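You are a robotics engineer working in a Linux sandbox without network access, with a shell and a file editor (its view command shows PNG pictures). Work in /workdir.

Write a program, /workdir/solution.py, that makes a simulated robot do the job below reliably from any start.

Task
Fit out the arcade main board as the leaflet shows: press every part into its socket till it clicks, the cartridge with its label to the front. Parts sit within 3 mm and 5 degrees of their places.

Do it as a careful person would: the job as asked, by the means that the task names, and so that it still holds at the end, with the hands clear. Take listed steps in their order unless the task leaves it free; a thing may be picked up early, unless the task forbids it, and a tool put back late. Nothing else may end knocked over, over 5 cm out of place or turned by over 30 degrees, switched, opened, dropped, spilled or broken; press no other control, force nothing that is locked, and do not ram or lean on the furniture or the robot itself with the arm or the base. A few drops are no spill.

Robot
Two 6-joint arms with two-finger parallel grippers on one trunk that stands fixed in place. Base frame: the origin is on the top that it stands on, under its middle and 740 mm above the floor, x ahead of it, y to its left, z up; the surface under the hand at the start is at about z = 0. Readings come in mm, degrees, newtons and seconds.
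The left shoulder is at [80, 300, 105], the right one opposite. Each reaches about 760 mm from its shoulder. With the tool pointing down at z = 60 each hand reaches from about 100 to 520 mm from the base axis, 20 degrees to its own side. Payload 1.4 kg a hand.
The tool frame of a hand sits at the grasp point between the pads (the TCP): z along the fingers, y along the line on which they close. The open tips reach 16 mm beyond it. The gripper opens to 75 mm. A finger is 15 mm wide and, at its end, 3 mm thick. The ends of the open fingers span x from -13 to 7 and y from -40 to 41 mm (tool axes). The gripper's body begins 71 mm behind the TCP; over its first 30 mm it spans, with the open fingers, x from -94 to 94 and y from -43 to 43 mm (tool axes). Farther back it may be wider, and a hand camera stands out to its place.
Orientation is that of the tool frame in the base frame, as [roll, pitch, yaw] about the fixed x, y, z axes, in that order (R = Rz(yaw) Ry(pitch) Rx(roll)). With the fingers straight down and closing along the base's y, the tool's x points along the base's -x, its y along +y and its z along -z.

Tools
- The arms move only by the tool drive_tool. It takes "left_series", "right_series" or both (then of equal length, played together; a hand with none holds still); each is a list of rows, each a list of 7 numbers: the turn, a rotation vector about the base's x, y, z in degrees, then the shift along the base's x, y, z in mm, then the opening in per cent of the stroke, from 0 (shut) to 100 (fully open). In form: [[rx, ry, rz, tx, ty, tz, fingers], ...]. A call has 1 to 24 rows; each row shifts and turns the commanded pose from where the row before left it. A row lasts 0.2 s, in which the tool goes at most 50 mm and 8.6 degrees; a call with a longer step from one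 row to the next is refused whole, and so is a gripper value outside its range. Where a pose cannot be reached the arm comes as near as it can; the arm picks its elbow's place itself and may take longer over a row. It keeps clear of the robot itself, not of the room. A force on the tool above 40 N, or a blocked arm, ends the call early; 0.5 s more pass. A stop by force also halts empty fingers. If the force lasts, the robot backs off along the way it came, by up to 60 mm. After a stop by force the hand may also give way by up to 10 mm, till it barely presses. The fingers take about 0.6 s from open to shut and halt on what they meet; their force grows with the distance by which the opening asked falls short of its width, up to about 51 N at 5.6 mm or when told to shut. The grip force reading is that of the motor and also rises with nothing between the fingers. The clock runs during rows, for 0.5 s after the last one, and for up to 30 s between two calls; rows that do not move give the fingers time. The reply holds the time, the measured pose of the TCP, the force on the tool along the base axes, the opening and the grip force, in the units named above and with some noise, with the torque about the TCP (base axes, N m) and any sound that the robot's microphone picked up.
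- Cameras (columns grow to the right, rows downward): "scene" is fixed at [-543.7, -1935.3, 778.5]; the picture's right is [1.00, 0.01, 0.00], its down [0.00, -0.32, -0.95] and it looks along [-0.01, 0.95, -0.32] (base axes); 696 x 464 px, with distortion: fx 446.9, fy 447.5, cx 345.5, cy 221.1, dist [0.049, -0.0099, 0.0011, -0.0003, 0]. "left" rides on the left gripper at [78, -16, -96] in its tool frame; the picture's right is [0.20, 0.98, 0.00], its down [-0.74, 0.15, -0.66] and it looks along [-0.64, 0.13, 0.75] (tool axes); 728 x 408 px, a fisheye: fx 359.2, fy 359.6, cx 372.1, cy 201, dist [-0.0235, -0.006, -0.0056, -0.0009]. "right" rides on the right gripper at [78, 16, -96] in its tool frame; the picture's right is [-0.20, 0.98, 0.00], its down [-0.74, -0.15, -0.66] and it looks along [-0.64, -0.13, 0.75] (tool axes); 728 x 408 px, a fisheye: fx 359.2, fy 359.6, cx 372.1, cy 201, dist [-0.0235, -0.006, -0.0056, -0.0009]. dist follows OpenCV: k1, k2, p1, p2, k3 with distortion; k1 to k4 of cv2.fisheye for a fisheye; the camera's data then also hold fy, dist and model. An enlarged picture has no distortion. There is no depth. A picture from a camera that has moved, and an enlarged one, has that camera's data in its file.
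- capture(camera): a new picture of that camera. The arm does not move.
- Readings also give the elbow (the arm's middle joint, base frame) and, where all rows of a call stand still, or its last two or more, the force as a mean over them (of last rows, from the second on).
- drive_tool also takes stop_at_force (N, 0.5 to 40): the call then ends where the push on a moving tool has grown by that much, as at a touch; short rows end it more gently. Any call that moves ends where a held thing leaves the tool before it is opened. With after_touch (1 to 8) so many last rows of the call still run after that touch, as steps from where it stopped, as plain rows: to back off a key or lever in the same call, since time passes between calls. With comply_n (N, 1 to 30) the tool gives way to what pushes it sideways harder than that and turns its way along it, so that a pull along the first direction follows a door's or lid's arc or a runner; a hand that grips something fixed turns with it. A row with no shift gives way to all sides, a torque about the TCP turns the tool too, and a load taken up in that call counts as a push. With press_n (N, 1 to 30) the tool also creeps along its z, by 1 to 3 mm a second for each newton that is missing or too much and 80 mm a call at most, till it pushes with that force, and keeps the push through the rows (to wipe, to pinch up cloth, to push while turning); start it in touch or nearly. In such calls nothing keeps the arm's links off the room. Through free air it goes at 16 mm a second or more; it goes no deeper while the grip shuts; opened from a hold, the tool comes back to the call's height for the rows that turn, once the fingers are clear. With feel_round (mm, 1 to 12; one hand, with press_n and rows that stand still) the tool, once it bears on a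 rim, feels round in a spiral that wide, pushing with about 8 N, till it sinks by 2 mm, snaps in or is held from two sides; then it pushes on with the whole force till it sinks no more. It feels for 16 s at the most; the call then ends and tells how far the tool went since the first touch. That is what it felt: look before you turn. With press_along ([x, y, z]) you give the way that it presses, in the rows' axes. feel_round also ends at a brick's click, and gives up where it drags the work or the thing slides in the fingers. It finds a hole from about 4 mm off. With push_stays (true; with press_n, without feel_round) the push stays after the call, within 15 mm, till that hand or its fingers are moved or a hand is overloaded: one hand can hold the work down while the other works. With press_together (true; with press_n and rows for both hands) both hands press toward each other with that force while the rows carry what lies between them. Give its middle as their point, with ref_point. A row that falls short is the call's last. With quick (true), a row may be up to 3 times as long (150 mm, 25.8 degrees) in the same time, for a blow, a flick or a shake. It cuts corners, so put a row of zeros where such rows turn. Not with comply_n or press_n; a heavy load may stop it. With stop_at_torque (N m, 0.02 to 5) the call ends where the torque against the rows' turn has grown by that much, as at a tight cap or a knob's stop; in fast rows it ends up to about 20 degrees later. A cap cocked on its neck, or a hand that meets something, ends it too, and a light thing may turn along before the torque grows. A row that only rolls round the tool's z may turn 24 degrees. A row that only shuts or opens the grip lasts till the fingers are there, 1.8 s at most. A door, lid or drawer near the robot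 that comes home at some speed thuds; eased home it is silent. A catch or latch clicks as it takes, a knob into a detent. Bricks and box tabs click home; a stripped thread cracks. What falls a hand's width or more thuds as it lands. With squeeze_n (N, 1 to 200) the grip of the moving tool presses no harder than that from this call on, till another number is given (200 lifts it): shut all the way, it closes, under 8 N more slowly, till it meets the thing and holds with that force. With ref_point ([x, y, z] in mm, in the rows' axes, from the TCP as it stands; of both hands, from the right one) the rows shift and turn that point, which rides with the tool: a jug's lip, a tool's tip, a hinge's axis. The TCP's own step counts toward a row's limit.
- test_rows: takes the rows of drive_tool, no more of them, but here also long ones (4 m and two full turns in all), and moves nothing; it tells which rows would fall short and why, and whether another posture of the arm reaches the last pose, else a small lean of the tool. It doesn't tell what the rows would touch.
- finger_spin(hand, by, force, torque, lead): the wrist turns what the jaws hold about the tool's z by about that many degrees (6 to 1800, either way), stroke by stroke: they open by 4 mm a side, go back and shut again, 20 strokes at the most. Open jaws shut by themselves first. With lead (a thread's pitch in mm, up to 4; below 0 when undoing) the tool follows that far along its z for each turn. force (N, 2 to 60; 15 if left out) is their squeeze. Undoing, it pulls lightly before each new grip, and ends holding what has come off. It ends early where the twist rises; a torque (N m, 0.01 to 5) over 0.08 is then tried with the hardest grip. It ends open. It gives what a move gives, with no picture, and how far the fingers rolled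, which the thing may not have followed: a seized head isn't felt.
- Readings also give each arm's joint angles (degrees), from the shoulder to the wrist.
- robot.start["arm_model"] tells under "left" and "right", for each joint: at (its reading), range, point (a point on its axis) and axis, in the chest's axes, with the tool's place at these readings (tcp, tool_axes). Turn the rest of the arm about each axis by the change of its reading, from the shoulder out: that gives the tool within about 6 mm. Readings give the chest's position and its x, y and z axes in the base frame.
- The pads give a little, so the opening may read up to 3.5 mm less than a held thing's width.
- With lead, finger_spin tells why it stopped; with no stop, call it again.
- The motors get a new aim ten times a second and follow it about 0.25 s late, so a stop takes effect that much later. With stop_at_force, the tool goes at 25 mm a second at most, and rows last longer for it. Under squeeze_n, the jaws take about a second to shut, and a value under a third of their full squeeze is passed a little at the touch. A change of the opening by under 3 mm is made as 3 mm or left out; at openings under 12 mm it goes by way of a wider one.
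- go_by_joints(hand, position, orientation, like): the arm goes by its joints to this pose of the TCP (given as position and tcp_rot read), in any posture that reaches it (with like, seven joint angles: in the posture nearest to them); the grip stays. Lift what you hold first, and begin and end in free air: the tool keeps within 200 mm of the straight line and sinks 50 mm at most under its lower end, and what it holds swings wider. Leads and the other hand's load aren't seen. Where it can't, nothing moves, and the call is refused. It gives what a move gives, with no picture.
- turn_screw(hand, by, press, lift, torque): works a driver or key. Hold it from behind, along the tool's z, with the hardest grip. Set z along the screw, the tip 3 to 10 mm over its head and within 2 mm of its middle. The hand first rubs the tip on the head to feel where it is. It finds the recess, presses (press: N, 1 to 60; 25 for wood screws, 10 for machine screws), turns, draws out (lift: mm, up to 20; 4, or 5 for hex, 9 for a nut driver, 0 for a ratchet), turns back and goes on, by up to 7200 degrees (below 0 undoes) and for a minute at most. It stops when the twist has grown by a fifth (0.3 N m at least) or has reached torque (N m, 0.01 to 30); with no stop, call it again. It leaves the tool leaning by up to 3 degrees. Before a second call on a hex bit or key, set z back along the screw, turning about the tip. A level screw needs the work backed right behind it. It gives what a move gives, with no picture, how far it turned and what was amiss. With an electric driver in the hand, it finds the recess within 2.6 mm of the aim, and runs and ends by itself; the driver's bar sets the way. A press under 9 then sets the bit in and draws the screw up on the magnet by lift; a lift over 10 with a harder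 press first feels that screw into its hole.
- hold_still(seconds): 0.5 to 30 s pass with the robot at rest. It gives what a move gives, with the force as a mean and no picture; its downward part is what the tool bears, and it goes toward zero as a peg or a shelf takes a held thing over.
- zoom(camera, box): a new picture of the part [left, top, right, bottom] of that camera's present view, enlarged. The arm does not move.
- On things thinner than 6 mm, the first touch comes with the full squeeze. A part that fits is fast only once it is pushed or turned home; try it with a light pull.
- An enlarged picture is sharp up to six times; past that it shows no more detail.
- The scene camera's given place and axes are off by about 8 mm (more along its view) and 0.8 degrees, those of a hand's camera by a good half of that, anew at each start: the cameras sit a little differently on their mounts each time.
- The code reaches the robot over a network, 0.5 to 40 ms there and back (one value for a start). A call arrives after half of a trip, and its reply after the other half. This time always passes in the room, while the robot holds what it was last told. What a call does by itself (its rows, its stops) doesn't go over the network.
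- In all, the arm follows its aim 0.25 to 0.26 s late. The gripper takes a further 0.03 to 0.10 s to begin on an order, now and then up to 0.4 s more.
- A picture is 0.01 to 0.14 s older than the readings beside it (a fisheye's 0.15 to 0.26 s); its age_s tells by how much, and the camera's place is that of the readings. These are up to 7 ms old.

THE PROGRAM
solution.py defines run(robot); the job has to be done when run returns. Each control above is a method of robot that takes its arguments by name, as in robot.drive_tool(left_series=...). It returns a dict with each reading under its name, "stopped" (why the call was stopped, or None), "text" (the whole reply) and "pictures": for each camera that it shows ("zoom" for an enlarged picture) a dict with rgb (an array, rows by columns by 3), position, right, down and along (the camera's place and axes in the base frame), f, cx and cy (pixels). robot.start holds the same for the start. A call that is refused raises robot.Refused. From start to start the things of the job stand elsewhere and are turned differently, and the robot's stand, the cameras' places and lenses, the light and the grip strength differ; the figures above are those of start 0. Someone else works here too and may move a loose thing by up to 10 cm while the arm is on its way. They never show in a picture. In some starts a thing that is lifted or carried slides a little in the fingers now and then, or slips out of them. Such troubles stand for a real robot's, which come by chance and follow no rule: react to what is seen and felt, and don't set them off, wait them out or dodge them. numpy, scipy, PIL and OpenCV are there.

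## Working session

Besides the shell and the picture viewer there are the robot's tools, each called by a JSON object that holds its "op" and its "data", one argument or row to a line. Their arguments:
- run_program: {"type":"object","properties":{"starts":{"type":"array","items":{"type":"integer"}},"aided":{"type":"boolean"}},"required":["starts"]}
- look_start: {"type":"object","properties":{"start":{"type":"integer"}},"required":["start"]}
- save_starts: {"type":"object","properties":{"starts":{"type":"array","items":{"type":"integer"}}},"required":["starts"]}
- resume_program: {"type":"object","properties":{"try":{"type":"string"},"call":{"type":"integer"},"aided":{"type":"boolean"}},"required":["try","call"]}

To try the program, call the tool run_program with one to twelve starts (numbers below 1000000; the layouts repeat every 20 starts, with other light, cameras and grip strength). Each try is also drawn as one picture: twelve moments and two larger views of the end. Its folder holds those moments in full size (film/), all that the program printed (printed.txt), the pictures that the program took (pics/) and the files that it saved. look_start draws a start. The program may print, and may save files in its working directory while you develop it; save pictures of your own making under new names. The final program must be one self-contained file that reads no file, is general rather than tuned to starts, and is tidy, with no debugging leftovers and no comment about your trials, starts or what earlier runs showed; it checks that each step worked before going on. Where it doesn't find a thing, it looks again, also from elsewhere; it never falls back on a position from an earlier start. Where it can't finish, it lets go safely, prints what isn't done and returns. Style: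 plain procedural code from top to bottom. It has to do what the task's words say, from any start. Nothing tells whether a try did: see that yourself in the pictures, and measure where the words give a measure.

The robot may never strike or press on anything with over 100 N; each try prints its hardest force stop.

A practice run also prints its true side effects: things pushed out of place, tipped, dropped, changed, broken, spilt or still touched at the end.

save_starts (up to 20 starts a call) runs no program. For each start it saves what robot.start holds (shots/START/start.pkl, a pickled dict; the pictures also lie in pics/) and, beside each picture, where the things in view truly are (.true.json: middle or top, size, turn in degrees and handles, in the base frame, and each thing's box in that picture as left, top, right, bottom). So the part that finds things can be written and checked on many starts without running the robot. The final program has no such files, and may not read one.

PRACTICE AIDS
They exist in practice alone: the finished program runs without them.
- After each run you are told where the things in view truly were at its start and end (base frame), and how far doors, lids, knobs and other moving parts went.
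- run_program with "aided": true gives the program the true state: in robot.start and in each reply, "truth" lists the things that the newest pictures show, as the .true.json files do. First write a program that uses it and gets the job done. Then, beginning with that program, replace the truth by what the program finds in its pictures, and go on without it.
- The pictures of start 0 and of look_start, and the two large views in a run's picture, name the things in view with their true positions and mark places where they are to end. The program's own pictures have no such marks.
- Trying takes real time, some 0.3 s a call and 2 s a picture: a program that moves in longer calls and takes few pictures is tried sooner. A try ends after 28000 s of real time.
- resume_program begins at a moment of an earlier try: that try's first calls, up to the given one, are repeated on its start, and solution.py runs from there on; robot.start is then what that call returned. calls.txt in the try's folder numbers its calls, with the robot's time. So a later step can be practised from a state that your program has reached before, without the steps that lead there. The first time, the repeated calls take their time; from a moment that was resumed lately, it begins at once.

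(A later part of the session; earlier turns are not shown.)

```bash
cd /workdir/src; cat p4_parts.py p5_look.py
```

```text
# ---------------------------------------------------------------------------------------------
# Convex solids, each a list of planes (outward normal and offset)

def box(pose, half, low, top):
    normals = np.vstack([pose[:3, :3].T, -pose[:3, :3].T])
    return np.c_[normals, -normals @ pose[:3, 3] - (half[0], half[1], top, half[0], half[1], -low)]


def part_solid(kind, pose):
    model = KINDS[kind]
    return box(pose, np.maximum(model["half"], 2), 0, model["top"])


def part_corners(kind):
    x, y = KINDS[kind]["half"]
    return np.array(list(itertools.product((-x, x), (-y, y), (0, KINDS[kind]["top"]))), float)


def seat(name):
    """The pose of the seated part in the board's frame."""
    return shift(*SOCKETS[name][1:4])


def board_solids(filled):
    """The board, its sockets and the parts in the filled ones, in the board's frame."""
    solids = [box(np.eye(4), BOARD_HALF, -PCB_TOP, 0)]
    for name, (kind, x, y, floor, mouth) in SOCKETS.items():
        outside = (7, 7) if kind == "knob" else np.add(KINDS[kind]["foot"], 2.9)
        solids.append(box(shift(x, y, 0), outside, 0, floor if kind == "knob" else mouth))
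        if name in filled:
            solids.append(part_solid(kind, seat(name)))
    return solids + [box(shift(x, y, 0), (4, 4), 0, 9) for x, y in ((-27, 38), (64, 30), (68, -35))]


def carried(pose, solids):
    return [planes @ inverse(pose) for planes in solids]


def hand_points(width):
    """Points all over the fingers and under the gripper's body, in the tool's frame."""
    points = []
    for z in (16, 13, 10, 6, 2, -2, -7, -12, -18, -24, -31, -39, -47, -55):
        back, thick = (np.interp(-z, -FINGER[:, 0], FINGER[:, i]) for i in (1, 2))
        ys = width / 2 + np.linspace(0, thick, int(thick / 4) + 2)
        points += [(x, side * y, z) for x in (back, 5.7) for y in ys for side in (1, -1)]
        points += [(x, side * y, z) for x in np.arange(back, 5.7, 3.0 if z > -10 else 6.0)
                   for y in ys[[0, -1]] for side in (1, -1)]
    points += [(x, y, -71) for x in np.linspace(-94, 94, 25) for y in np.linspace(-43, 43, 9)]
    return np.array(points + [(110, y, -96) for y in (-40, 0, 40)], float)


def clearance(points, solids):
    """About how far the nearest of the points is from the solids."""
    return min(((points @ planes[:, :3].T + planes[:, 3]).max(1).min() for planes in solids), default=99.0)


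def finger_solids(pose, width):
    solids = []
    for side in (1, -1):
        for lower, upper in ((0, 3), (2, 5)):
            corners = [(x, side * (width / 2 + y), z) for z, back, thick in FINGER[lower:upper]
                       for x in (back, 5.7) for y in (0, thick)]
            solids.append(np.unique(ConvexHull(place(pose, corners)).equations.round(5), axis=0))
    return solids


def hidden(eye, points, solids, margin):
    """Tells for each point whether one of the solids stands between it and the eye."""
    behind = np.zeros(len(points), bool)
    for planes in solids:
        rate = (points - eye) @ planes[:, :3].T
        meets = -(planes[:, :3] @ eye + planes[:, 3] - margin) / np.where(rate == 0, 1e-9, rate)
        enters, leaves = np.where(rate < 0, meets, 0).max(1), np.where(rate < 0, 1, meets).min(1)
        behind |= enters < np.minimum(leaves, 1)
    return behind


# ---------------------------------------------------------------------------------------------
# Matching the outline of a part to pictures

def colour_mask(picture, hue):
    """How much each pixel, from 0 to 1, looks like a part of this hue."""
    maps = picture.setdefault("maps", {})
    if hue in maps:
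        return maps[hue]
    if "hsv" not in maps:
        rgb = cv2.GaussianBlur(picture["rgb"].astype(np.float32), (0, 0), 0.9)
        few = rgb[::7, ::7].reshape(-1, 3) + 1
        grey = few[(few.max(1) < 1.45 * few.min(1)) & (few.min(1) > 45)]
        cast = np.median(grey / grey.mean(1, keepdims=True), 0) if len(grey) > 300 else 1
        maps["hsv"] = cv2.cvtColor((rgb / cast).astype(np.float32), cv2.COLOR_RGB2HSV)
    tone, saturation, value = np.moveaxis(maps["hsv"], 2, 0)
    plain = np.clip((0.33 - saturation) / 0.1, 0, 1)
    scale = picture["f"] / np.clip(picture["camera"][2, 3] - 15, 110, 260)
    if hue == "striped":
        disc = cv2.getStructuringElement(cv2.MORPH_ELLIPSE, (int(3.5 * scale) | 1,) * 2)
        lines = cv2.morphologyEx(np.log(value + 15), cv2.MORPH_TOPHAT, disc) * plain
        disc = cv2.getStructuringElement(cv2.MORPH_ELLIPSE, (int(7.5 * scale) | 1,) * 2)
        mask = np.clip((cv2.morphologyEx(lines, cv2.MORPH_CLOSE, disc) - 0.1) / 0.15, 0, 1)
    elif hue in ("white", "dark"):
        small = cv2.resize(np.clip(value, 0, 255).astype(np.uint8), None, fx=0.125, fy=0.125)
        ground = cv2.resize(cv2.medianBlur(small, int(7 * scale) | 1), value.shape[::-1])
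        ratio = (value + 5) / (ground + 5.0)
        mask = plain * np.clip((ratio - 1.08) / 0.2 if hue == "white" else (0.97 - ratio) / 0.15, 0, 1)
    else:
        inside = (hue[1] - hue[0]) / 2 - np.abs(wrap(tone - np.mean(hue)))
        mask = (np.clip(inside / 4 + 0.5, 0, 1) * np.clip((saturation - 0.24) / 0.14, 0, 1)
                * np.clip((value * saturation - 8) / 10, 0, 1))
    maps[hue] = mask.astype(np.float32)
    return maps[hue]


def edge_maps(picture, hue, blur):
    """At a blur in pixels: the edges by direction, and the colour mask with its slopes."""
    maps = picture.setdefault("maps", {})
    blur = 1.4 ** max(round(np.log(blur) / np.log(1.4)), 0)
    gain = 2.5 * blur / 8
    if blur not in maps:
        light = cv2.GaussianBlur(np.sqrt(picture["rgb"].astype(np.float32) + 10), (0, 0), blur)
        du, dv = cv2.Sobel(light, -1, 1, 0) * gain, cv2.Sobel(light, -1, 0, 1) * gain
        tensor = np.dstack([(du * du).sum(2), (du * dv).sum(2), (dv * dv).sum(2)])
        near = cv2.dilate(np.sqrt(tensor[..., 0] + tensor[..., 2]), np.ones((int(3 * blur) | 1,) * 2))
        maps[blur] = tensor / (cv2.GaussianBlur(near, (0, 0), blur)[..., None] + 0.7) ** 2
    if (hue, blur) not in maps:
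        mask = cv2.GaussianBlur(colour_mask(picture, hue), (0, 0), blur)
        maps[hue, blur] = np.dstack([cv2.Sobel(mask, -1, 1, 0) * gain, cv2.Sobel(mask, -1, 0, 1) * gain, mask])
    return maps[blur], maps[hue, blur]


def body_edges(kind, spacing):
    """Points along a part's edges, the edges' directions and the normals of their two faces."""
    model, up = KINDS[kind], np.array([0, 0, 1.0])
    x, y = np.array(model["half"]) - model["edge"]
    low, top = model["low"] + model["edge"], model["top"] - model["edge"]
    ring = np.array([(x, y, 0), (-x, y, 0), (-x, -y, 0), (x, -y, 0)], float)
    if kind == "knob":
        ring = np.array([turn(2, angle)[:3, 0] * x for angle in range(0, 360, 15)])
    if kind == "heat sink":
        low = top - 0.3
    sides = np.cross(np.roll(ring, -1, 0) - ring, up)
    sides /= np.linalg.norm(sides, axis=1, keepdims=True)
    lines = []
    for a, b, side, before in zip(ring, np.roll(ring, -1, 0), sides, np.roll(sides, 1, 0)):
        lines += [(a + top * up, b + top * up, side, up), (a + low * up, b + low * up, side, -up),
                  (a + low * up, a + top * up, side, before)]
    if kind == "heat sink":
        lines += [(np.array([at, -y, top]), np.array([at, y, top]), up, up)
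                  for fin in np.linspace(-19.4, 19.4, 9) for at in (fin - 0.6, fin + 0.6)]
    rows = []
    for a, b, first, second in lines:
        length = np.linalg.norm(b - a)
        count = round(length / spacing / (4 if first is second else 1) + 0.35)
        rows += [(a + (b - a) * (i + 0.5) / count, (b - a) / length, first, second) for i in range(count)]
    return np.moveaxis(np.array(rows), 1, 0)


def outline(picture, kind, pose, lowest=0.0, solids=(), spacing=2.0):
    """The edge points of a part that a picture shows, with their outward normals in the picture.

    rim marks those where the part's colour ends; share tells how much of all is in sight.
    """
    edges, maps = state.setdefault("edges", {}), picture.setdefault("maps", {})
    if (kind, spacing) not in edges:
        edges[kind, spacing] = body_edges(kind, spacing)
    if "fingers" not in maps:
        maps["fingers"] = finger_solids(picture["tool"], picture["width"])
    points, along, first, second = edges[kind, spacing]
    view, eye = inverse(picture["camera"]) @ pose, picture["camera"][:3, 3]
    rays = inverse(view)[:3, 3] - points
    faces = np.array([(rays * first).sum(1) > 0, (rays * second).sum(1) > 0])
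    rim, bend = faces.sum(0) == 1, (first * second).sum(1)
    out = np.cross(along, rays)
    out *= (np.where((out * (first + second)).sum(1) > 0, 1, -1) / np.linalg.norm(out, axis=1))[:, None]
    points = points + KINDS[kind]["edge"] * np.where(rim[:, None], out, (first + second) / 2 ** 0.5)
    facing = (rim | faces.all(0) & ((bend < 0.5) | (bend == 1))) & (points[:, 2] >= lowest - 0.01)
    if kind == "knob":
        brow = faces.all(0) & (second[:, 2] > 0)
        out[brow] *= np.sign(out[brow, 2:])
        rim = brow | rim & (faces[0] | (second[:, 2] == 0))
    points, along, out, rim = points[facing], along[facing], out[facing], rim[facing]
    spots = pixels(picture, place(view, points))
    run = pixels(picture, place(view, points + 0.1 * along)) - spots
    lengths = np.linalg.norm(run, axis=1) + 1e-9
    normals = run[:, ::-1] * (1, -1) / lengths[:, None]
    normals *= np.sign(((pixels(picture, place(view, points + 0.1 * out)) - spots) * normals).sum(1))[:, None]
    shown = (spots > 4).all(1) & (spots < np.array(picture["rgb"].shape[1::-1]) - 5).all(1)
    shown &= ~hidden(eye, place(pose, points), [*maps["fingers"], *solids], 0.7)
    return dict(points=points[shown], normals=normals[shown], rim=rim[shown],
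                lengths=lengths[shown], share=lengths[shown].sum() / lengths.sum())


def likeness(picture, kind, drawn, poses, blur):
    """How well, up to 1, an outline matches the picture at each of these poses; blur is in mm."""
    points, normals, rim, lengths = (drawn[key] for key in ("points", "normals", "rim", "lengths"))
    if rim.sum() < 3:
        return np.zeros(len(poses))
    views = inverse(picture["camera"]) @ poses
    seen = points @ views[:, :3, :3].transpose(0, 2, 1) + views[:, None, :3, 3]
    hue = KINDS[kind]["hue"]
    edges, colour = edge_maps(picture, hue, blur * picture["f"] / max(seen[..., 2].mean(), 50))
    spots = pixels(picture, seen)
    u, v = normals.T
    sharp = np.sqrt((sample(edges, spots) * np.c_[u * u, 2 * u * v, v * v]).sum(2).clip(0))
    colour = sample(colour, spots)
    step = -(colour[:, rim, :2] * normals[rim]).sum(2) @ lengths[rim] / lengths[rim].sum()
    share = 0.5 if blur > 0.4 else 0.3
    weights = np.where(rim, 1.0, 0.6) * lengths
    return (1 - share) * sharp @ weights / weights.sum() + share * step


def motions(steps):
    """Many small poses at once, as nudge() gives one."""
    poses = np.tile(np.eye(4), (len(steps), 1, 1))
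    poses[:, :3, :3] = Rotation.from_rotvec(steps[:, :3], degrees=True).as_matrix()
    poses[:, :3, 3] = steps[:, 3:]
    return poses


def fit_part(pictures, kind, pose, frame, spread, blurs, stiff=0.004, lowest=0.0, solids=()):
    """Improves a part's pose; gives it with its likeness.

    The pose may turn and shift along the axes of the frame by about the six spreads.
    """
    random, spread = np.random.default_rng(0), np.asarray(spread, float)
    mean, scatter, inner = np.zeros(6), np.eye(6), inverse(frame) @ pose
    for blur in blurs:
        best = frame @ nudge(mean * spread) @ inner
        drawn = [outline(picture, kind, best, lowest, solids, 1.0 if blur < 0.5 else 2.0) for picture in pictures]
        shares = np.array([each["share"] for each in drawn]) + 1e-6
        for _ in range(4):
            tries = np.vstack([mean, mean + random.standard_normal((250, 6)) @ np.linalg.cholesky(scatter).T])
            poses = frame @ motions(tries * spread) @ inner
            match = shares @ [likeness(picture, kind, each, poses, blur)
                              for picture, each in zip(pictures, drawn)] / shares.sum()
            elite = tries[np.argsort(stiff * (tries ** 2).sum(1) - match)[:20]]
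            mean = elite.mean(0)
            scatter = 0.2 * scatter + 1.1 * np.cov(elite.T) + 1e-6 * np.eye(6)
        scatter = 1.5 * scatter + np.diag(np.minimum(0.3 * blur / (spread + 1e-9), 0.3) ** 2)
    return frame @ nudge(mean * spread) @ inner, match.max()


def about_middle(kind, pose):
    """The level frame at the middle of a part's body."""
    model = KINDS[kind]
    return level(*place(pose, (0, 0, (model["low"] + model["top"]) / 2)), heading(pose))


def search_parts(pictures, kind, tiles, floor, rests=(np.eye(4),)):
    """Poses at which a part of this kind may stand on these tiles, the likeliest first."""
    model, found = KINDS[kind], []
    offsets = np.array(list(itertools.product(np.arange(-7, 8, 2.0), repeat=2)))
    slides = motions(np.c_[np.zeros((len(offsets), 3)), offsets, np.zeros(len(offsets))])
    lowest = 6 if "card" in kind and len(rests) == 1 else 0
    for rest in rests:
        poses = [level(x, y, floor, 0) @ rest for x, y in tiles]
        tops = np.array([place(pose, (0, 0, model["top"] - 4)) for pose in poses])
        shade = [sample(cv2.dilate(edge_maps(picture, model["hue"], 4)[1][..., 2], np.ones((15, 15))),
                        pixels(picture, place(inverse(picture["camera"]), tops))[None])[0] for picture in pictures]
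        upright = rest[2, 2] > 0.9
        yaws = [0] if kind == "knob" and abs(rest[2, 2]) > 0.9 else range(
            0, 180 if upright else 360, 6 if model["half"][0] > 15 else 12)
        for tile in np.nonzero(np.sort(shade, 0)[-2:].mean(0) > (0.3 if kind != "knob" else 0.1))[0]:
            best = 0, None
            for yaw in yaws:
                pose = level(*tiles[tile], floor, yaw) @ rest
                drawn = [outline(picture, kind, pose, lowest, spacing=4.0) for picture in pictures]
                shares = np.array([each["share"] for each in drawn])
                match = shares @ [likeness(picture, kind, each, slides @ pose, 1.3)
                                  for picture, each in zip(pictures, drawn)] / (0.3 + shares.sum())
                if match.max() > best[0]:
                    best = match.max(), slides[match.argmax()] @ pose
            if best[0] > 0.2:
                found.append(best)
    fits = []
    for _, pose in sorted(found, key=lambda each: -each[0]):
        if len(fits) < 5 and all(np.linalg.norm((pose - other)[:3, 3]) > 9 for other, _ in fits):
            fits.append(fit_part(pictures, kind, pose, about_middle(kind, pose), (1, 1, 4, 1, 1, 1),
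                                 (1.0, 0.6), lowest=lowest))
    return sorted(fits, key=lambda each: -each[1])


def tray_tiles(tray):
    return [place(tray, (x, y, 0))[:2] for x in np.linspace(-75, 75, 11) for y in np.linspace(-90, 90, 13)]


# ---------------------------------------------------------------------------------------------
# Looking round

def view_pose(hand, target, height, roll=0.0, side=0.0, ahead=-0.3):
    """A reachable pose from which the camera looks at a point from a tool height, or None."""
    for lean in range(0, 41, 5):
        pose = facing(hand, *target[:2], height, roll, lean, side)
        for _ in range(3):
            camera = pose @ lens_mount(hand)
            ray = camera[:3, :3] @ (0, ahead, 1)
            hit = camera[:3, 3] + ray * (target[2] - camera[2, 3]) / ray[2]
            pose = facing(hand, *(pose[:2, 3] + target[:2] - hit[:2]), height, roll, lean, side)
        if reach(hand, pose) > 4 and clearance(place(pose, hand_points(STROKE)), [TRUNK]) > 15:
            return pose
    return None


def use(hand):
    """Gets the other hand out of the way."""
    if state["busy"] not in (None, hand):
        park(state["busy"])
    state["busy"] = hand


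def find_board(hand):
    """Looks for the board from afar, then for its vias; tells whether it was found."""
    use(hand)
    for x, y, z in ((250, 220, 155), (300, 110, 140), (330, 300, 140), (220, 40, 130)):
        fly(hand, eased(hand, facing(hand, x, y * SIDE[hand], z, 0, 3)), STROKE)
        middle = blue_patch(wide_picture(hand))
        pose = None if middle is None else view_pose(hand, middle, 130)
        if pose is not None:
            fly(hand, pose)
            picture = zoom(hand, 0, -0.25, 0.55)
            board = see_board(picture)
            if board is not None:
                note_view(picture, board)
                if not state["calibrated"][hand]:
                    fit_arms()
                return True
    return False


def calibrate(hand, views):
    """Looks at the board from several sides and learns the arm's errors from it."""
    use(hand)
    pictures = []
    for height, roll, side, dx, dy in views:
        aim = state["board"][:3, 3] + (dx, dy * SIDE[hand], 0)
        pose = view_pose(hand, aim, height, roll * SIDE[hand], side)
        if pose is not None and fly(hand, pose, STROKE):
            pictures.append(zoom(hand, 0, -0.25, 0.55))
            board = see_board(pictures[-1])
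            if board is not None:
                note_view(pictures[-1], board)
            elif not find_board(hand):
                return
    fit_arms()
    if hand not in state["tips"] and len(pictures) > 2:
        tips = find_fingertips(hand, pictures)
        if tips is not None:
            state["tips"][hand] = tips
            fit_arms()
    state["calibrated"][hand] = True
    print(hand, "vias", [p["vias"] for p in pictures], "tips", hand in state["tips"], "rms", fit_arms()[42:].std().round(2))  #D


def find_tray(hand):
    use(hand)
    pictures = []
    for x, y in ((250, 290), (330, 220), (300, 380), (240, 160), (210, 400), (380, 300)):
        fly(hand, eased(hand, facing(hand, x, y * SIDE[hand], 160)), STROKE)
        pictures.append(zoom(hand, 0, -0.4, 0.8))
        tray = see_tray(hand, pictures) if len(pictures) > 1 else None
        if tray is not None:
            state["trays"][hand] = tray
            return True
    return False


def front_first(pictures, kind, pose):
    """The pose, turned half round if the part's front mark is on its other side."""
    model, darkness, weights = KINDS[kind], np.zeros(2), np.zeros(2)
    ways = [pose, pose @ turn(2, 180)]
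    for picture, way in itertools.product(pictures, (0, 1)):
        eye = picture["camera"][:3, 3]
        points = place(ways[way], [(x, -model["half"][1], z) for x, z in model["mark"]])
        slant = (points.mean(0) - eye) @ ways[way][:3, 1] / np.linalg.norm(points.mean(0) - eye)
        spots = pixels(picture, place(inverse(picture["camera"]), points))
        shown = ~hidden(eye, points, finger_solids(picture["tool"], picture["width"]), 1.0)
        shown &= (spots > 0).all(1) & (spots < len(picture["rgb"])).all(1)
        if slant > 0.1 and shown.any():
            dark = 1 - sample(colour_mask(picture, model["hue"]), spots[None, shown]).mean()
            darkness[way] += slant * shown.mean() * (dark - 0.3)
            weights[way] += slant * shown.mean()
    print("   front", kind, (darkness / (weights + 1e-9)).round(2), weights.round(2))  #D
    return ways[int(darkness[1] > darkness[0])]


def survey(hand):
    """Finds the parts in a hand's tray and lists them in state["parts"]."""
    use(hand)
    tray, pictures = state["trays"][hand], []
    for roll in (0, 75, -75):
        pose = view_pose(hand, tray[:3, 3] + (0, 0, 15), 130, roll, 0, -0.45)
        if pose is not None and fly(hand, pose, STROKE):
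            pictures.append(zoom(hand, 0, -0.4, 0.62))
            keep(pictures[-1], "tray")  #D
    state["parts"] = [part for part in state["parts"] if part["hand"] != hand]
    for kind in TRAY_KINDS[hand]:
        wanted = sum(socket[0] == kind and name not in state["filled"] for name, socket in SOCKETS.items())
        fits = search_parts(pictures, kind, tray_tiles(tray), TRAY_FLOOR) if wanted else []
        for pose, match in fits[:wanted]:
            if match > ENOUGH.get(kind, 0.48):
                if "mark" in KINDS[kind]:
                    pose = front_first(pictures, kind, pose)
                elif pose[:3, 0] @ tray[:3, 0] < 0:
                    pose = pose @ turn(2, 180)
                state["parts"].append(dict(kind=kind, pose=pose, hand=hand))
        print("  found", kind, [(f[0][:3, 3].round().tolist(), round(heading(f[0])), round(f[1], 2)) for f in fits[:wanted]])  #D


ENOUGH = {"knob": 0.34, "dongle": 0.4}
TRUNK = box(np.eye(4), (50, 50), 0, 600)
FIRST_VIEWS = ((125, 70, 8, -30, 30), (95, 30, -10, 40, 40), (95, -30, 0, -50, 0),
               (120, -80, 8, 0, -30), (95, -60, -8, 20, 40), (100, 0, 8, -20, -40))
LATER_VIEWS = ((110, 80, 0, 20, -40), (105, 0, 0, -30, 50), (110, -80, 0, 30, 30))
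```

```bash
cd /workdir/src; cat p6_plan.py p7_work.py dev_tail.py build.sh
```

```text
# ---------------------------------------------------------------------------------------------
# Choosing grasps

def thickness(kind, quarter):
    return max(2 * KINDS[kind]["half"][1 - quarter % 2], 4)


def grasp(kind, quarter, lean):
    """The tool's pose in the part's frame: turned by quarters, leaned about the pads."""
    pads = shift(0, 0, KINDS[kind]["tips"] + 6) @ turn(2, 90 * quarter) @ turn(1, lean)
    return pads @ shift(0, 0, TIP - 6) @ DOWN


def reach_cost(hand, pose):
    """What speaks against working at this pose: ends of the joints, the trunk near by."""
    spare = min(reach(hand, pose), reach(hand, shift(0, 0, 22) @ pose) + 1)
    near = min(np.hypot(*place(pose, point)[:2]) for point in ((-94, 0, -71), (0, 0, 0), (110, 0, -96)))
    return 1000.0 if spare < 3 or near < 75 else 0.3 * max(14 - spare, 0) ** 2 + 0.5 * max(105 - near, 0)


def room_cost(gap):
    return 1000.0 if gap < 0.7 else 3 * max(4 - gap, 0) ** 2


def socket_grasps(name, hand, filled):
    """The grasps that leave room at a socket, as (cost, quarter, lean)."""
    kind, solids, options = SOCKETS[name][0], board_solids(filled), []
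    vias = np.c_[VIAS, np.zeros(len(VIAS))]
    for quarter, lean in itertools.product((0, 2) if "card" in kind else range(4), (0, -10, 10, -20, 20, -30, 30)):
        pose, width = seat(name) @ grasp(kind, quarter, lean), thickness(kind, quarter)
        cost = room_cost(clearance(place(pose, hand_points(max(width + 7, 13))), solids))
        if cost < 1000:
            pose = shift(0, 0, SOCKETS[name][4]) @ pose
            camera = pose @ lens_mount(hand)
            seen = place(inverse(camera), vias)
            shown = (np.abs(seen[:, :2] / seen[:, 2:] - (0, -0.1)) < 0.7).all(1) & (seen[:, 2] < 210)
            shown &= ~hidden(camera[:3, 3], vias, finger_solids(pose, width) + solids[1:], -0.1)
            cost += 0.8 * abs(lean) + 2 * max(11 - shown.sum(), 0)
            cost += 0 if quarter % 2 == 0 or kind in ("knob", "heat sink") else 10 if width < 30 else 30
            options.append((cost, quarter, lean))
    return options


def pick_options(part):
    """The grasps that leave room where a part stands: {(quarter, lean): (cost, pose, opening)}.

    The pose is the part's, turned about where it looks the same all round.
    """
    kind, hand, options = part["kind"], part["hand"], {}
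    solids = [part_solid(other["kind"], other["pose"]) for other in state["parts"] if other is not part]
    solids += carried(state["board"], board_solids(state["filled"]))
    solids.append(box(levelled(part["pose"], 0), (99, 99), -9, part["pose"][2, 3] + 1))
    turns = range(0, 360, 30) if kind == "knob" else (0,) if kind == "cartridge" else (0, 180)
    for quarter, lean, angle in itertools.product(range(4), (0, -10, 10, -20, 20, -30, 30), turns):
        pose = part["pose"] @ turn(2, angle)
        at = pose @ grasp(kind, quarter, lean)
        cost = reach_cost(hand, at) + (0 if angle == 0 or kind == "knob" else 80 if kind == "plug" else 3)
        for room in (11, 7):
            opening = min(max(thickness(kind, quarter) + room, 13), STROKE)
            if cost + (11 - room) < options.get((quarter, lean), [1000])[0]:
                total = cost + 11 - room + room_cost(clearance(place(at, hand_points(opening)), solids))
                if total < options.get((quarter, lean), [1000])[0]:
                    options[quarter, lean] = total, pose, opening
    return options


def best_plan(name, board, filled):
    """The cheapest way to bring a fitting part to a socket with the board at this pose."""
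    kind, best = SOCKETS[name][0], dict(cost=1000.0)
    for part in state["parts"]:
        if part["kind"] != kind:
            continue
        hand, key = part["hand"], (name, part["hand"], tuple(filled))
        if key not in state["grasps"]:
            state["grasps"][key] = sorted(socket_grasps(name, hand, filled))
        if "options" not in part:
            part["options"] = pick_options(part)
        for cost, quarter, lean in state["grasps"][key]:
            more, pose, opening = part["options"].get((quarter, lean), (1000, None, 0))
            if cost + more < best["cost"]:
                grip = grasp(kind, quarter, lean)
                cost += more + reach_cost(hand, board @ seat(name) @ grip)
                if cost < best["cost"]:
                    best = dict(cost=cost, part=part, pose=pose, grip=grip, opening=opening,
                                width=thickness(kind, quarter), quarter=quarter, lean=lean)
    return best


# ---------------------------------------------------------------------------------------------
# Sliding the board to where the arms reach its sockets

def board_room(board):
    """How far the board at this pose stays from the trays, the loose parts and the robot."""
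    rim = [(x, y, -10) for x in np.linspace(-128, 128, 17) for y in np.linspace(-88, 88, 12)]
    solids = [box(tray, TRAY_HALF, 0, 20) for tray in state["trays"].values()]
    solids += [TRUNK] + [box(shift(60, 300 * side, 0), (40, 102), 0, 20) for side in SIDE.values()]
    solids += [box(levelled(part["pose"], 0), (15, 15), 0, 20) for part in state["parts"]]
    return clearance(place(board, rim), solids)


def free_way(board, goal):
    """Tells whether the board can slide straight to a goal without coming nearer to things."""
    room = board_room(board)
    return all(board_room(moved(board, share * difference(goal, board))) > min(12, room - 1 + 6 * share)
               for share in (1.0, 0.75, 0.5, 0.25))


def better_place(names):
    """A pose of the board that suits these sockets, above all the first, better; or None."""
    board = state["board"]

    def cost(pose):
        plans = [best_plan(name, pose, state["filled"] + names[:i])["cost"] for i, name in enumerate(names)]
        same = [(SOCKETS[name][0] in TRAY_KINDS["left"]) == (SOCKETS[names[0]][0] in TRAY_KINDS["left"])
                for name in names]
        return plans[0] + sum(min(each, 150 if near else 60) for each, near in zip(plans[1:], same[1:]))

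    best = cost(board) - 40, None
    for x, y in itertools.product(range(210, 331, 20), range(-140, 141, 20)):
        goal = level(x, y, PCB_TOP, heading(board))
        if free_way(board, goal):
            total = cost(goal) + 0.05 * np.linalg.norm((goal - board)[:2, 3])
            if total < best[0]:
                best = total, goal
    return best[1]


def board_grip(goal):
    """The hand and the pose, in the board's frame, to slide the board by the CPU's frame."""
    board, best = state["board"], (1000.0, None, None)
    way = (goal - board)[:3, 3] / np.linalg.norm((goal - board)[:3, 3])
    solids = board_solids(state["filled"])[2:]
    for hand, quarter, lean in itertools.product(SIDE, range(4), range(-30, 31, 10)):
        height = 0.6 + 5.6 * abs(np.sin(np.radians(lean)))
        grip = shift(*SOCKETS["CPU"][1:3], height) @ turn(2, 90 * quarter) @ turn(1, lean) @ shift(0, 0, TIP) @ DOWN
        poses = [board @ grip, moved(board, difference(goal, board) / 2) @ grip, goal @ grip]
        cost = abs(lean) + 15 * abs(way @ poses[0][:3, 1]) + max(reach_cost(hand, pose) for pose in poses)
        if cost < best[0]:
            spare = min(joints(hand, strained(hand, reading_for(hand, pose), pose[:3, 3], 13 * way))[1]
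                        for pose in poses)
            cost += 0.5 * max(4 - spare, 0) ** 2 + room_cost(clearance(place(grip, hand_points(54)), solids))
            if cost < best[0]:
                best = cost, hand, grip
    print("   board grip", round(best[0]), best[1])  #D
    return best[1:]


def look_at_board(hand):
    """Finds the board's pose anew from where the hand is; gives it as seen, or None."""
    picture = zoom(hand, 0, -0.15, 0.7)
    board = see_board(picture)
    keep(picture, "board", board=board)  #D
    if board is not None:
        state["board"] = levelled(board, PCB_TOP)
    return board


def slide_board(goal):
    """Takes the board by the CPU's frame and slides it; tells whether it got there."""
    hand, grip = board_grip(goal)
    if hand is None:
        return False
    use(hand)
    start = state["board"]
    fly(hand, eased(hand, shift(0, 0, 32) @ start @ grip), 54)
    for height in (8, 8, 0):
        board = look_at_board(hand)
        if board is None or np.linalg.norm((board - start)[:2, 3]) > 15:
            return False
        (settle if height else glide)(hand, shift(0, 0, height) @ board @ grip)
    down, held = np.array([0, 0, -2.0]), command_for(hand, board @ grip)
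    drive(hand, [strained(hand, held, held[:3, 3], down)], 5)
    set_opening(hand, 0)
    start, pull, twist, share = tool(hand), np.zeros(3), 0.0, 0.0
    way = np.r_[(goal @ grip - start)[:2, 3], 0]
    length = np.linalg.norm(way)
    for _ in range(int(length / 12) + 9):
        lag = np.r_[(start - tool(hand))[:2, 3], 0] + share * way
        print("    slide %.2f" % share, lag.round(1), pull.round(1), round(twist, 2), difference(start, tool(hand)).round(1), grip_width(hand))  #D
        if abs(grip_width(hand) - 45) > 4 or share == 1 and np.linalg.norm(lag) < 4:
            break
        pull = pull + 0.15 * lag if share else 6 * way / length
        pull *= min(1, 20 / np.linalg.norm(pull))
        twist = float(np.clip(twist + 0.03 * difference(start, tool(hand))[2], -0.3, 0.3))
        share = min(share + (14 if np.linalg.norm(lag) < 12 else 4) / length, 1)
        command = command_for(hand, shift(*share * way) @ start)
        if not drive(hand, [strained(hand, command, place(command, (0, 0, TIP)), pull + down, twist)], 7):
            break
    glide(hand, moved(tool(hand), np.r_[difference(start, tool(hand))[:2], 0, 0, 0, 0]), 10)
    set_opening(hand, 54)
    state["board"] = shift(*(tool(hand) - start)[:2, 3], 0) @ state["board"]
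    state["spell"] += 1
    glide(hand, eased(hand, shift(0, 0, 45) @ tool(hand)))
    return look_at_board(hand) is not None and np.linalg.norm((state["board"] - goal)[:2, 3]) < 15


# ---------------------------------------------------------------------------------------------
# Picking and pressing

def close_look(hand, kind, pose, margin):
    corners = place(pose, part_corners(kind))
    return zoom_on(hand, np.vstack([corners + margin * step for step in (*np.eye(3), *-np.eye(3))]))


def see_standing(hand, part, spread):
    """Measures a standing part anew from where the hand is; tells whether it is still there."""
    kind, pose = part["kind"], part["pose"]
    picture = close_look(hand, kind, pose, 2 * spread + 3)
    others = [part_solid(other["kind"], other["pose"]) for other in state["parts"] if other is not part]
    pose, match = fit_part([picture], kind, pose, about_middle(kind, pose), (1, 1, 2 * spread, spread, spread, 0.8),
                           (1.2, 0.6, 0.3)[spread < 1.5:], lowest=6 * ("card" in kind), solids=others)
    keep(picture, "standing", kind=kind, pose=pose, match=match)  #D
    print("    standing %.2f" % match, difference(pose, part["pose"]).round(1), "z %.1f" % pose[2, 3])  #D
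    part["pose"] = pose
    return match > 0.3


def see_held(hand, spread):
    """Measures how the part sits in the fingers; gives the likeness."""
    part = state["held"][hand]
    kind, pads = part["kind"], tool(hand) @ shift(0, 0, TIP - 6)
    pose = tool(hand) @ part["in hand"]
    picture = close_look(hand, kind, pose, 4)
    pose, match = fit_part([picture], kind, pose, pads, (0.5, 2 * spread, 0.7, spread, 0.3, spread), (0.6, 0.3, 0.15))
    keep(picture, "held", kind=kind, pose=pose, match=match)  #D
    print("    held %.2f" % match, difference(inverse(tool(hand)) @ pose, part["in hand"]).round(1), "y %.2f" % place(inverse(tool(hand)) @ pose, (0, 0, KINDS[kind]["tips"]))[1], grip_width(hand))  #D
    part["in hand"] = inverse(tool(hand)) @ pose
    return match


def squared(kind, in_hand):
    """A part's pose in the tool's frame once the fingers have centred it and laid it flat."""
    axis = in_hand[:3, np.abs(in_hand[1, :3]).argmax()]
    spin = np.degrees(np.cross(axis * np.sign(axis[1]), (0, 1, 0)))
    middle = place(in_hand, (0, 0, KINDS[kind]["tips"] + 6))
    return shift(middle[0], 0, middle[2]) @ nudge(np.r_[spin, 0, 0, 0]) @ shift(*-middle) @ in_hand


def pick(plan):
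    """Takes a part up; tells whether the hand holds it."""
    part, grip = plan["part"], plan["grip"]
    hand, kind = part["hand"], part["kind"]
    use(hand)
    part["pose"] = plan["pose"]
    over = shift(0, 0, KINDS[kind]["top"] - KINDS[kind]["tips"] + 10)
    fly(hand, eased(hand, over @ part["pose"] @ grip), plan["opening"])
    if not see_standing(hand, part, 2.0):
        return False
    target = levelled(part["pose"], part["pose"][2, 3]) @ grip
    settle(hand, target, [command_for(hand, eased(hand, over @ shift(0, 0, -5) @ target))] * 2)
    for _ in range(3):
        if not see_standing(hand, part, 1.0):
            return False
        target = levelled(part["pose"], part["pose"][2, 3]) @ grip
        miss = place(inverse(tool(hand)), target[:3, 3])
        print("    miss", miss.round(1))  #D
        if np.all(np.abs(miss) < (1.8, 1.0, 1.8)):
            break
        settle(hand, target)
    part["in hand"] = squared(kind, inverse(tool(hand)) @ part["pose"])
    set_opening(hand, 0)
    if abs(grip_width(hand) - plan["width"] + 1) > 3.5:
        print("    bad width", grip_width(hand))  #D
        set_opening(hand, plan["opening"])
        return False
    state["parts"] = [other for other in state["parts"] if other is not part]
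    state["held"][hand] = part
    glide(hand, eased(hand, shift(0, 0, 20) @ tool(hand)), 6)
    return see_held(hand, 0.7) > 0.3


def push(hand, pose, point, forces, length=6.0):
    """Presses straight down through a point with one force after the other."""
    command = command_for(hand, pose)
    point = place(command @ inverse(pose), point)
    return drive(hand, [strained(hand, command, point, (0, 0, -force)) for force in forces], length)


def insert(name, hand):
    """Brings the held part over its socket and presses it home; tells whether it clicked."""
    part = state["held"][hand]
    kind, depth = part["kind"], SOCKETS[name][4] - SOCKETS[name][3]
    over = shift(0, 0, depth + 3)

    def tool_for(pose):
        return pose @ inverse(part["in hand"])

    def miss():
        return difference(inverse(board @ seat(name)) @ tool(hand) @ part["in hand"], np.eye(4))

    board = state["board"]
    fly(hand, eased(hand, shift(0, 0, 14) @ tool_for(board @ seat(name) @ over)))
    board = look_at_board(hand)
    if board is None or see_held(hand, 0.7) < 0.3:
        return False
    for attempt in range(3):
        for _ in range(4):
            settle(hand, tool_for(board @ seat(name) @ over))
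            seen = look_at_board(hand)
            board = board if seen is None else seen
            print("    hover", miss().round(1), seen is not None)  #D
            if np.abs(miss()[3:5]).max() < 0.5:
                break
        state["clicked"] = False
        home = tool_for(board @ seat(name))
        glide(hand, home, 1.5)
        for force in (2, 5, 9, 13, 17, 21, 25, 29):
            push(hand, home, (board @ seat(name))[:3, 3], [force] * 2)
            reply = state["reply"]  #D
            print("    push", force, miss().round(1), reply[hand + "_contact_force"], [l for l in reply["text"].splitlines() if not l.startswith(("left", "right", "clock", "chest"))])  #D
            if force == 2: look_at_board(hand); keep(close_look(hand, kind, tool(hand) @ part["in hand"], 4), "touch", kind=kind, pose=tool(hand) @ part["in hand"])  #D
            if state["clicked"] or force == 5 and miss()[5] > depth - 0.8:
                break
        push(hand, home, (board @ seat(name))[:3, 3], [1, 1], 12)
        if state["clicked"] or miss()[5] < 1.5:
            look_at_board(hand); see_held(hand, 0.7)  #D
            return True
    return False


def let_go(hand):
    state["held"][hand] = None
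    set_opening(hand, max(grip_width(hand) + 8, 13))
    glide(hand, eased(hand, shift(0, 0, 35) @ tool(hand)), 8)


def main(robot):
    state.update(robot=robot, reply=robot.start, board=None, views=[], spell=0, tips={}, mount={}, trays={},
                 parts=[], filled=[], grasps={}, busy=None, clicked=False)
    for key, value in dict(opening=STROKE, errors=ERROR_MEAN, calibrated=False, held=None, slack=np.zeros(6)).items():
        state[key] = dict.fromkeys(SIDE, value)
    state["command"] = {hand: reading(hand) for hand in SIDE}
    for hand in SIDE:
        state["mount"][hand] = inverse(reading(hand)) @ with_pose(hand, robot.start["pictures"][hand])["read"]
    park("right")
    for hand in SIDE:
        find_board(hand)
        calibrate(hand, FIRST_VIEWS)
    for hand in reversed(SIDE):
        find_tray(hand)
        survey(hand)
    for name in SOCKETS:
        left = [each for each in SOCKETS if each not in state["filled"]]
        left = left[left.index(name):]
        if name in ("CPU", "USB"):
            goal = better_place(left)
            if goal is not None:
                print("SLIDE", state["board"][:2, 3].round(), goal[:2, 3], slide_board(goal), state["board"][:2, 3].round(), round(heading(state["board"])))
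        for part in state["parts"]:
            part.pop("options", None)
        plan = best_plan(name, state["board"], state["filled"])
        print(name, {k: v for k, v in plan.items() if k in ("cost", "quarter", "lean", "opening")}, "call", len(robot.log))
        if plan["cost"] >= 1000:
            continue
        hand = plan["part"]["hand"]
        if pick(plan) and insert(name, hand):
            state["filled"].append(name)
        let_go(hand)
        look_at_board(hand)
    park(state["busy"])
    print("filled", state["filled"])


import pickle, traceback
KEPT = []
def keep(picture, tag, **more):
    KEPT.append(dict({k: v for k, v in picture.items() if k not in ('rgb', 'maps')}, tag=tag, n=COUNT[0], **more))
COUNT = [0]
class Recorder:
    def __init__(s, robot): s.robot = robot; s.start = robot.start; s.log = []; s.Refused = robot.Refused
    def __getattr__(s, name):
        def call(**kw):
            r = getattr(s.robot, name)(**kw)
            slim = dict(r); slim['pictures'] = {c: {k: v for k, v in p.items() if k != 'rgb'} for c, p in r.get('pictures', {}).items()}
            COUNT[0] += len(slim['pictures'])
            s.log.append((name, kw, slim)); return r
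        return call
def run(robot):
    np.set_printoptions(suppress=True, linewidth=200)
    rec = Recorder(robot)
    try: main(rec)
    finally:
        start = dict(robot.start); start['pictures'] = {c: {k: v for k, v in p.items() if k != 'rgb'} for c, p in start['pictures'].items()}
        pickle.dump(dict(start=start, log=rec.log, kept=KEPT, state={k: v for k, v in state.items() if k not in ('robot', 'reply')}), open('log.pkl', 'wb'))
#!/bin/sh
cd /workdir/src; cat p0_head.py p1_geom.py p2_board.py p3_tray.py p4_parts.py "$@" dev_tail.py > ../solution.py; python3 -m py_compile ../solution.py
```

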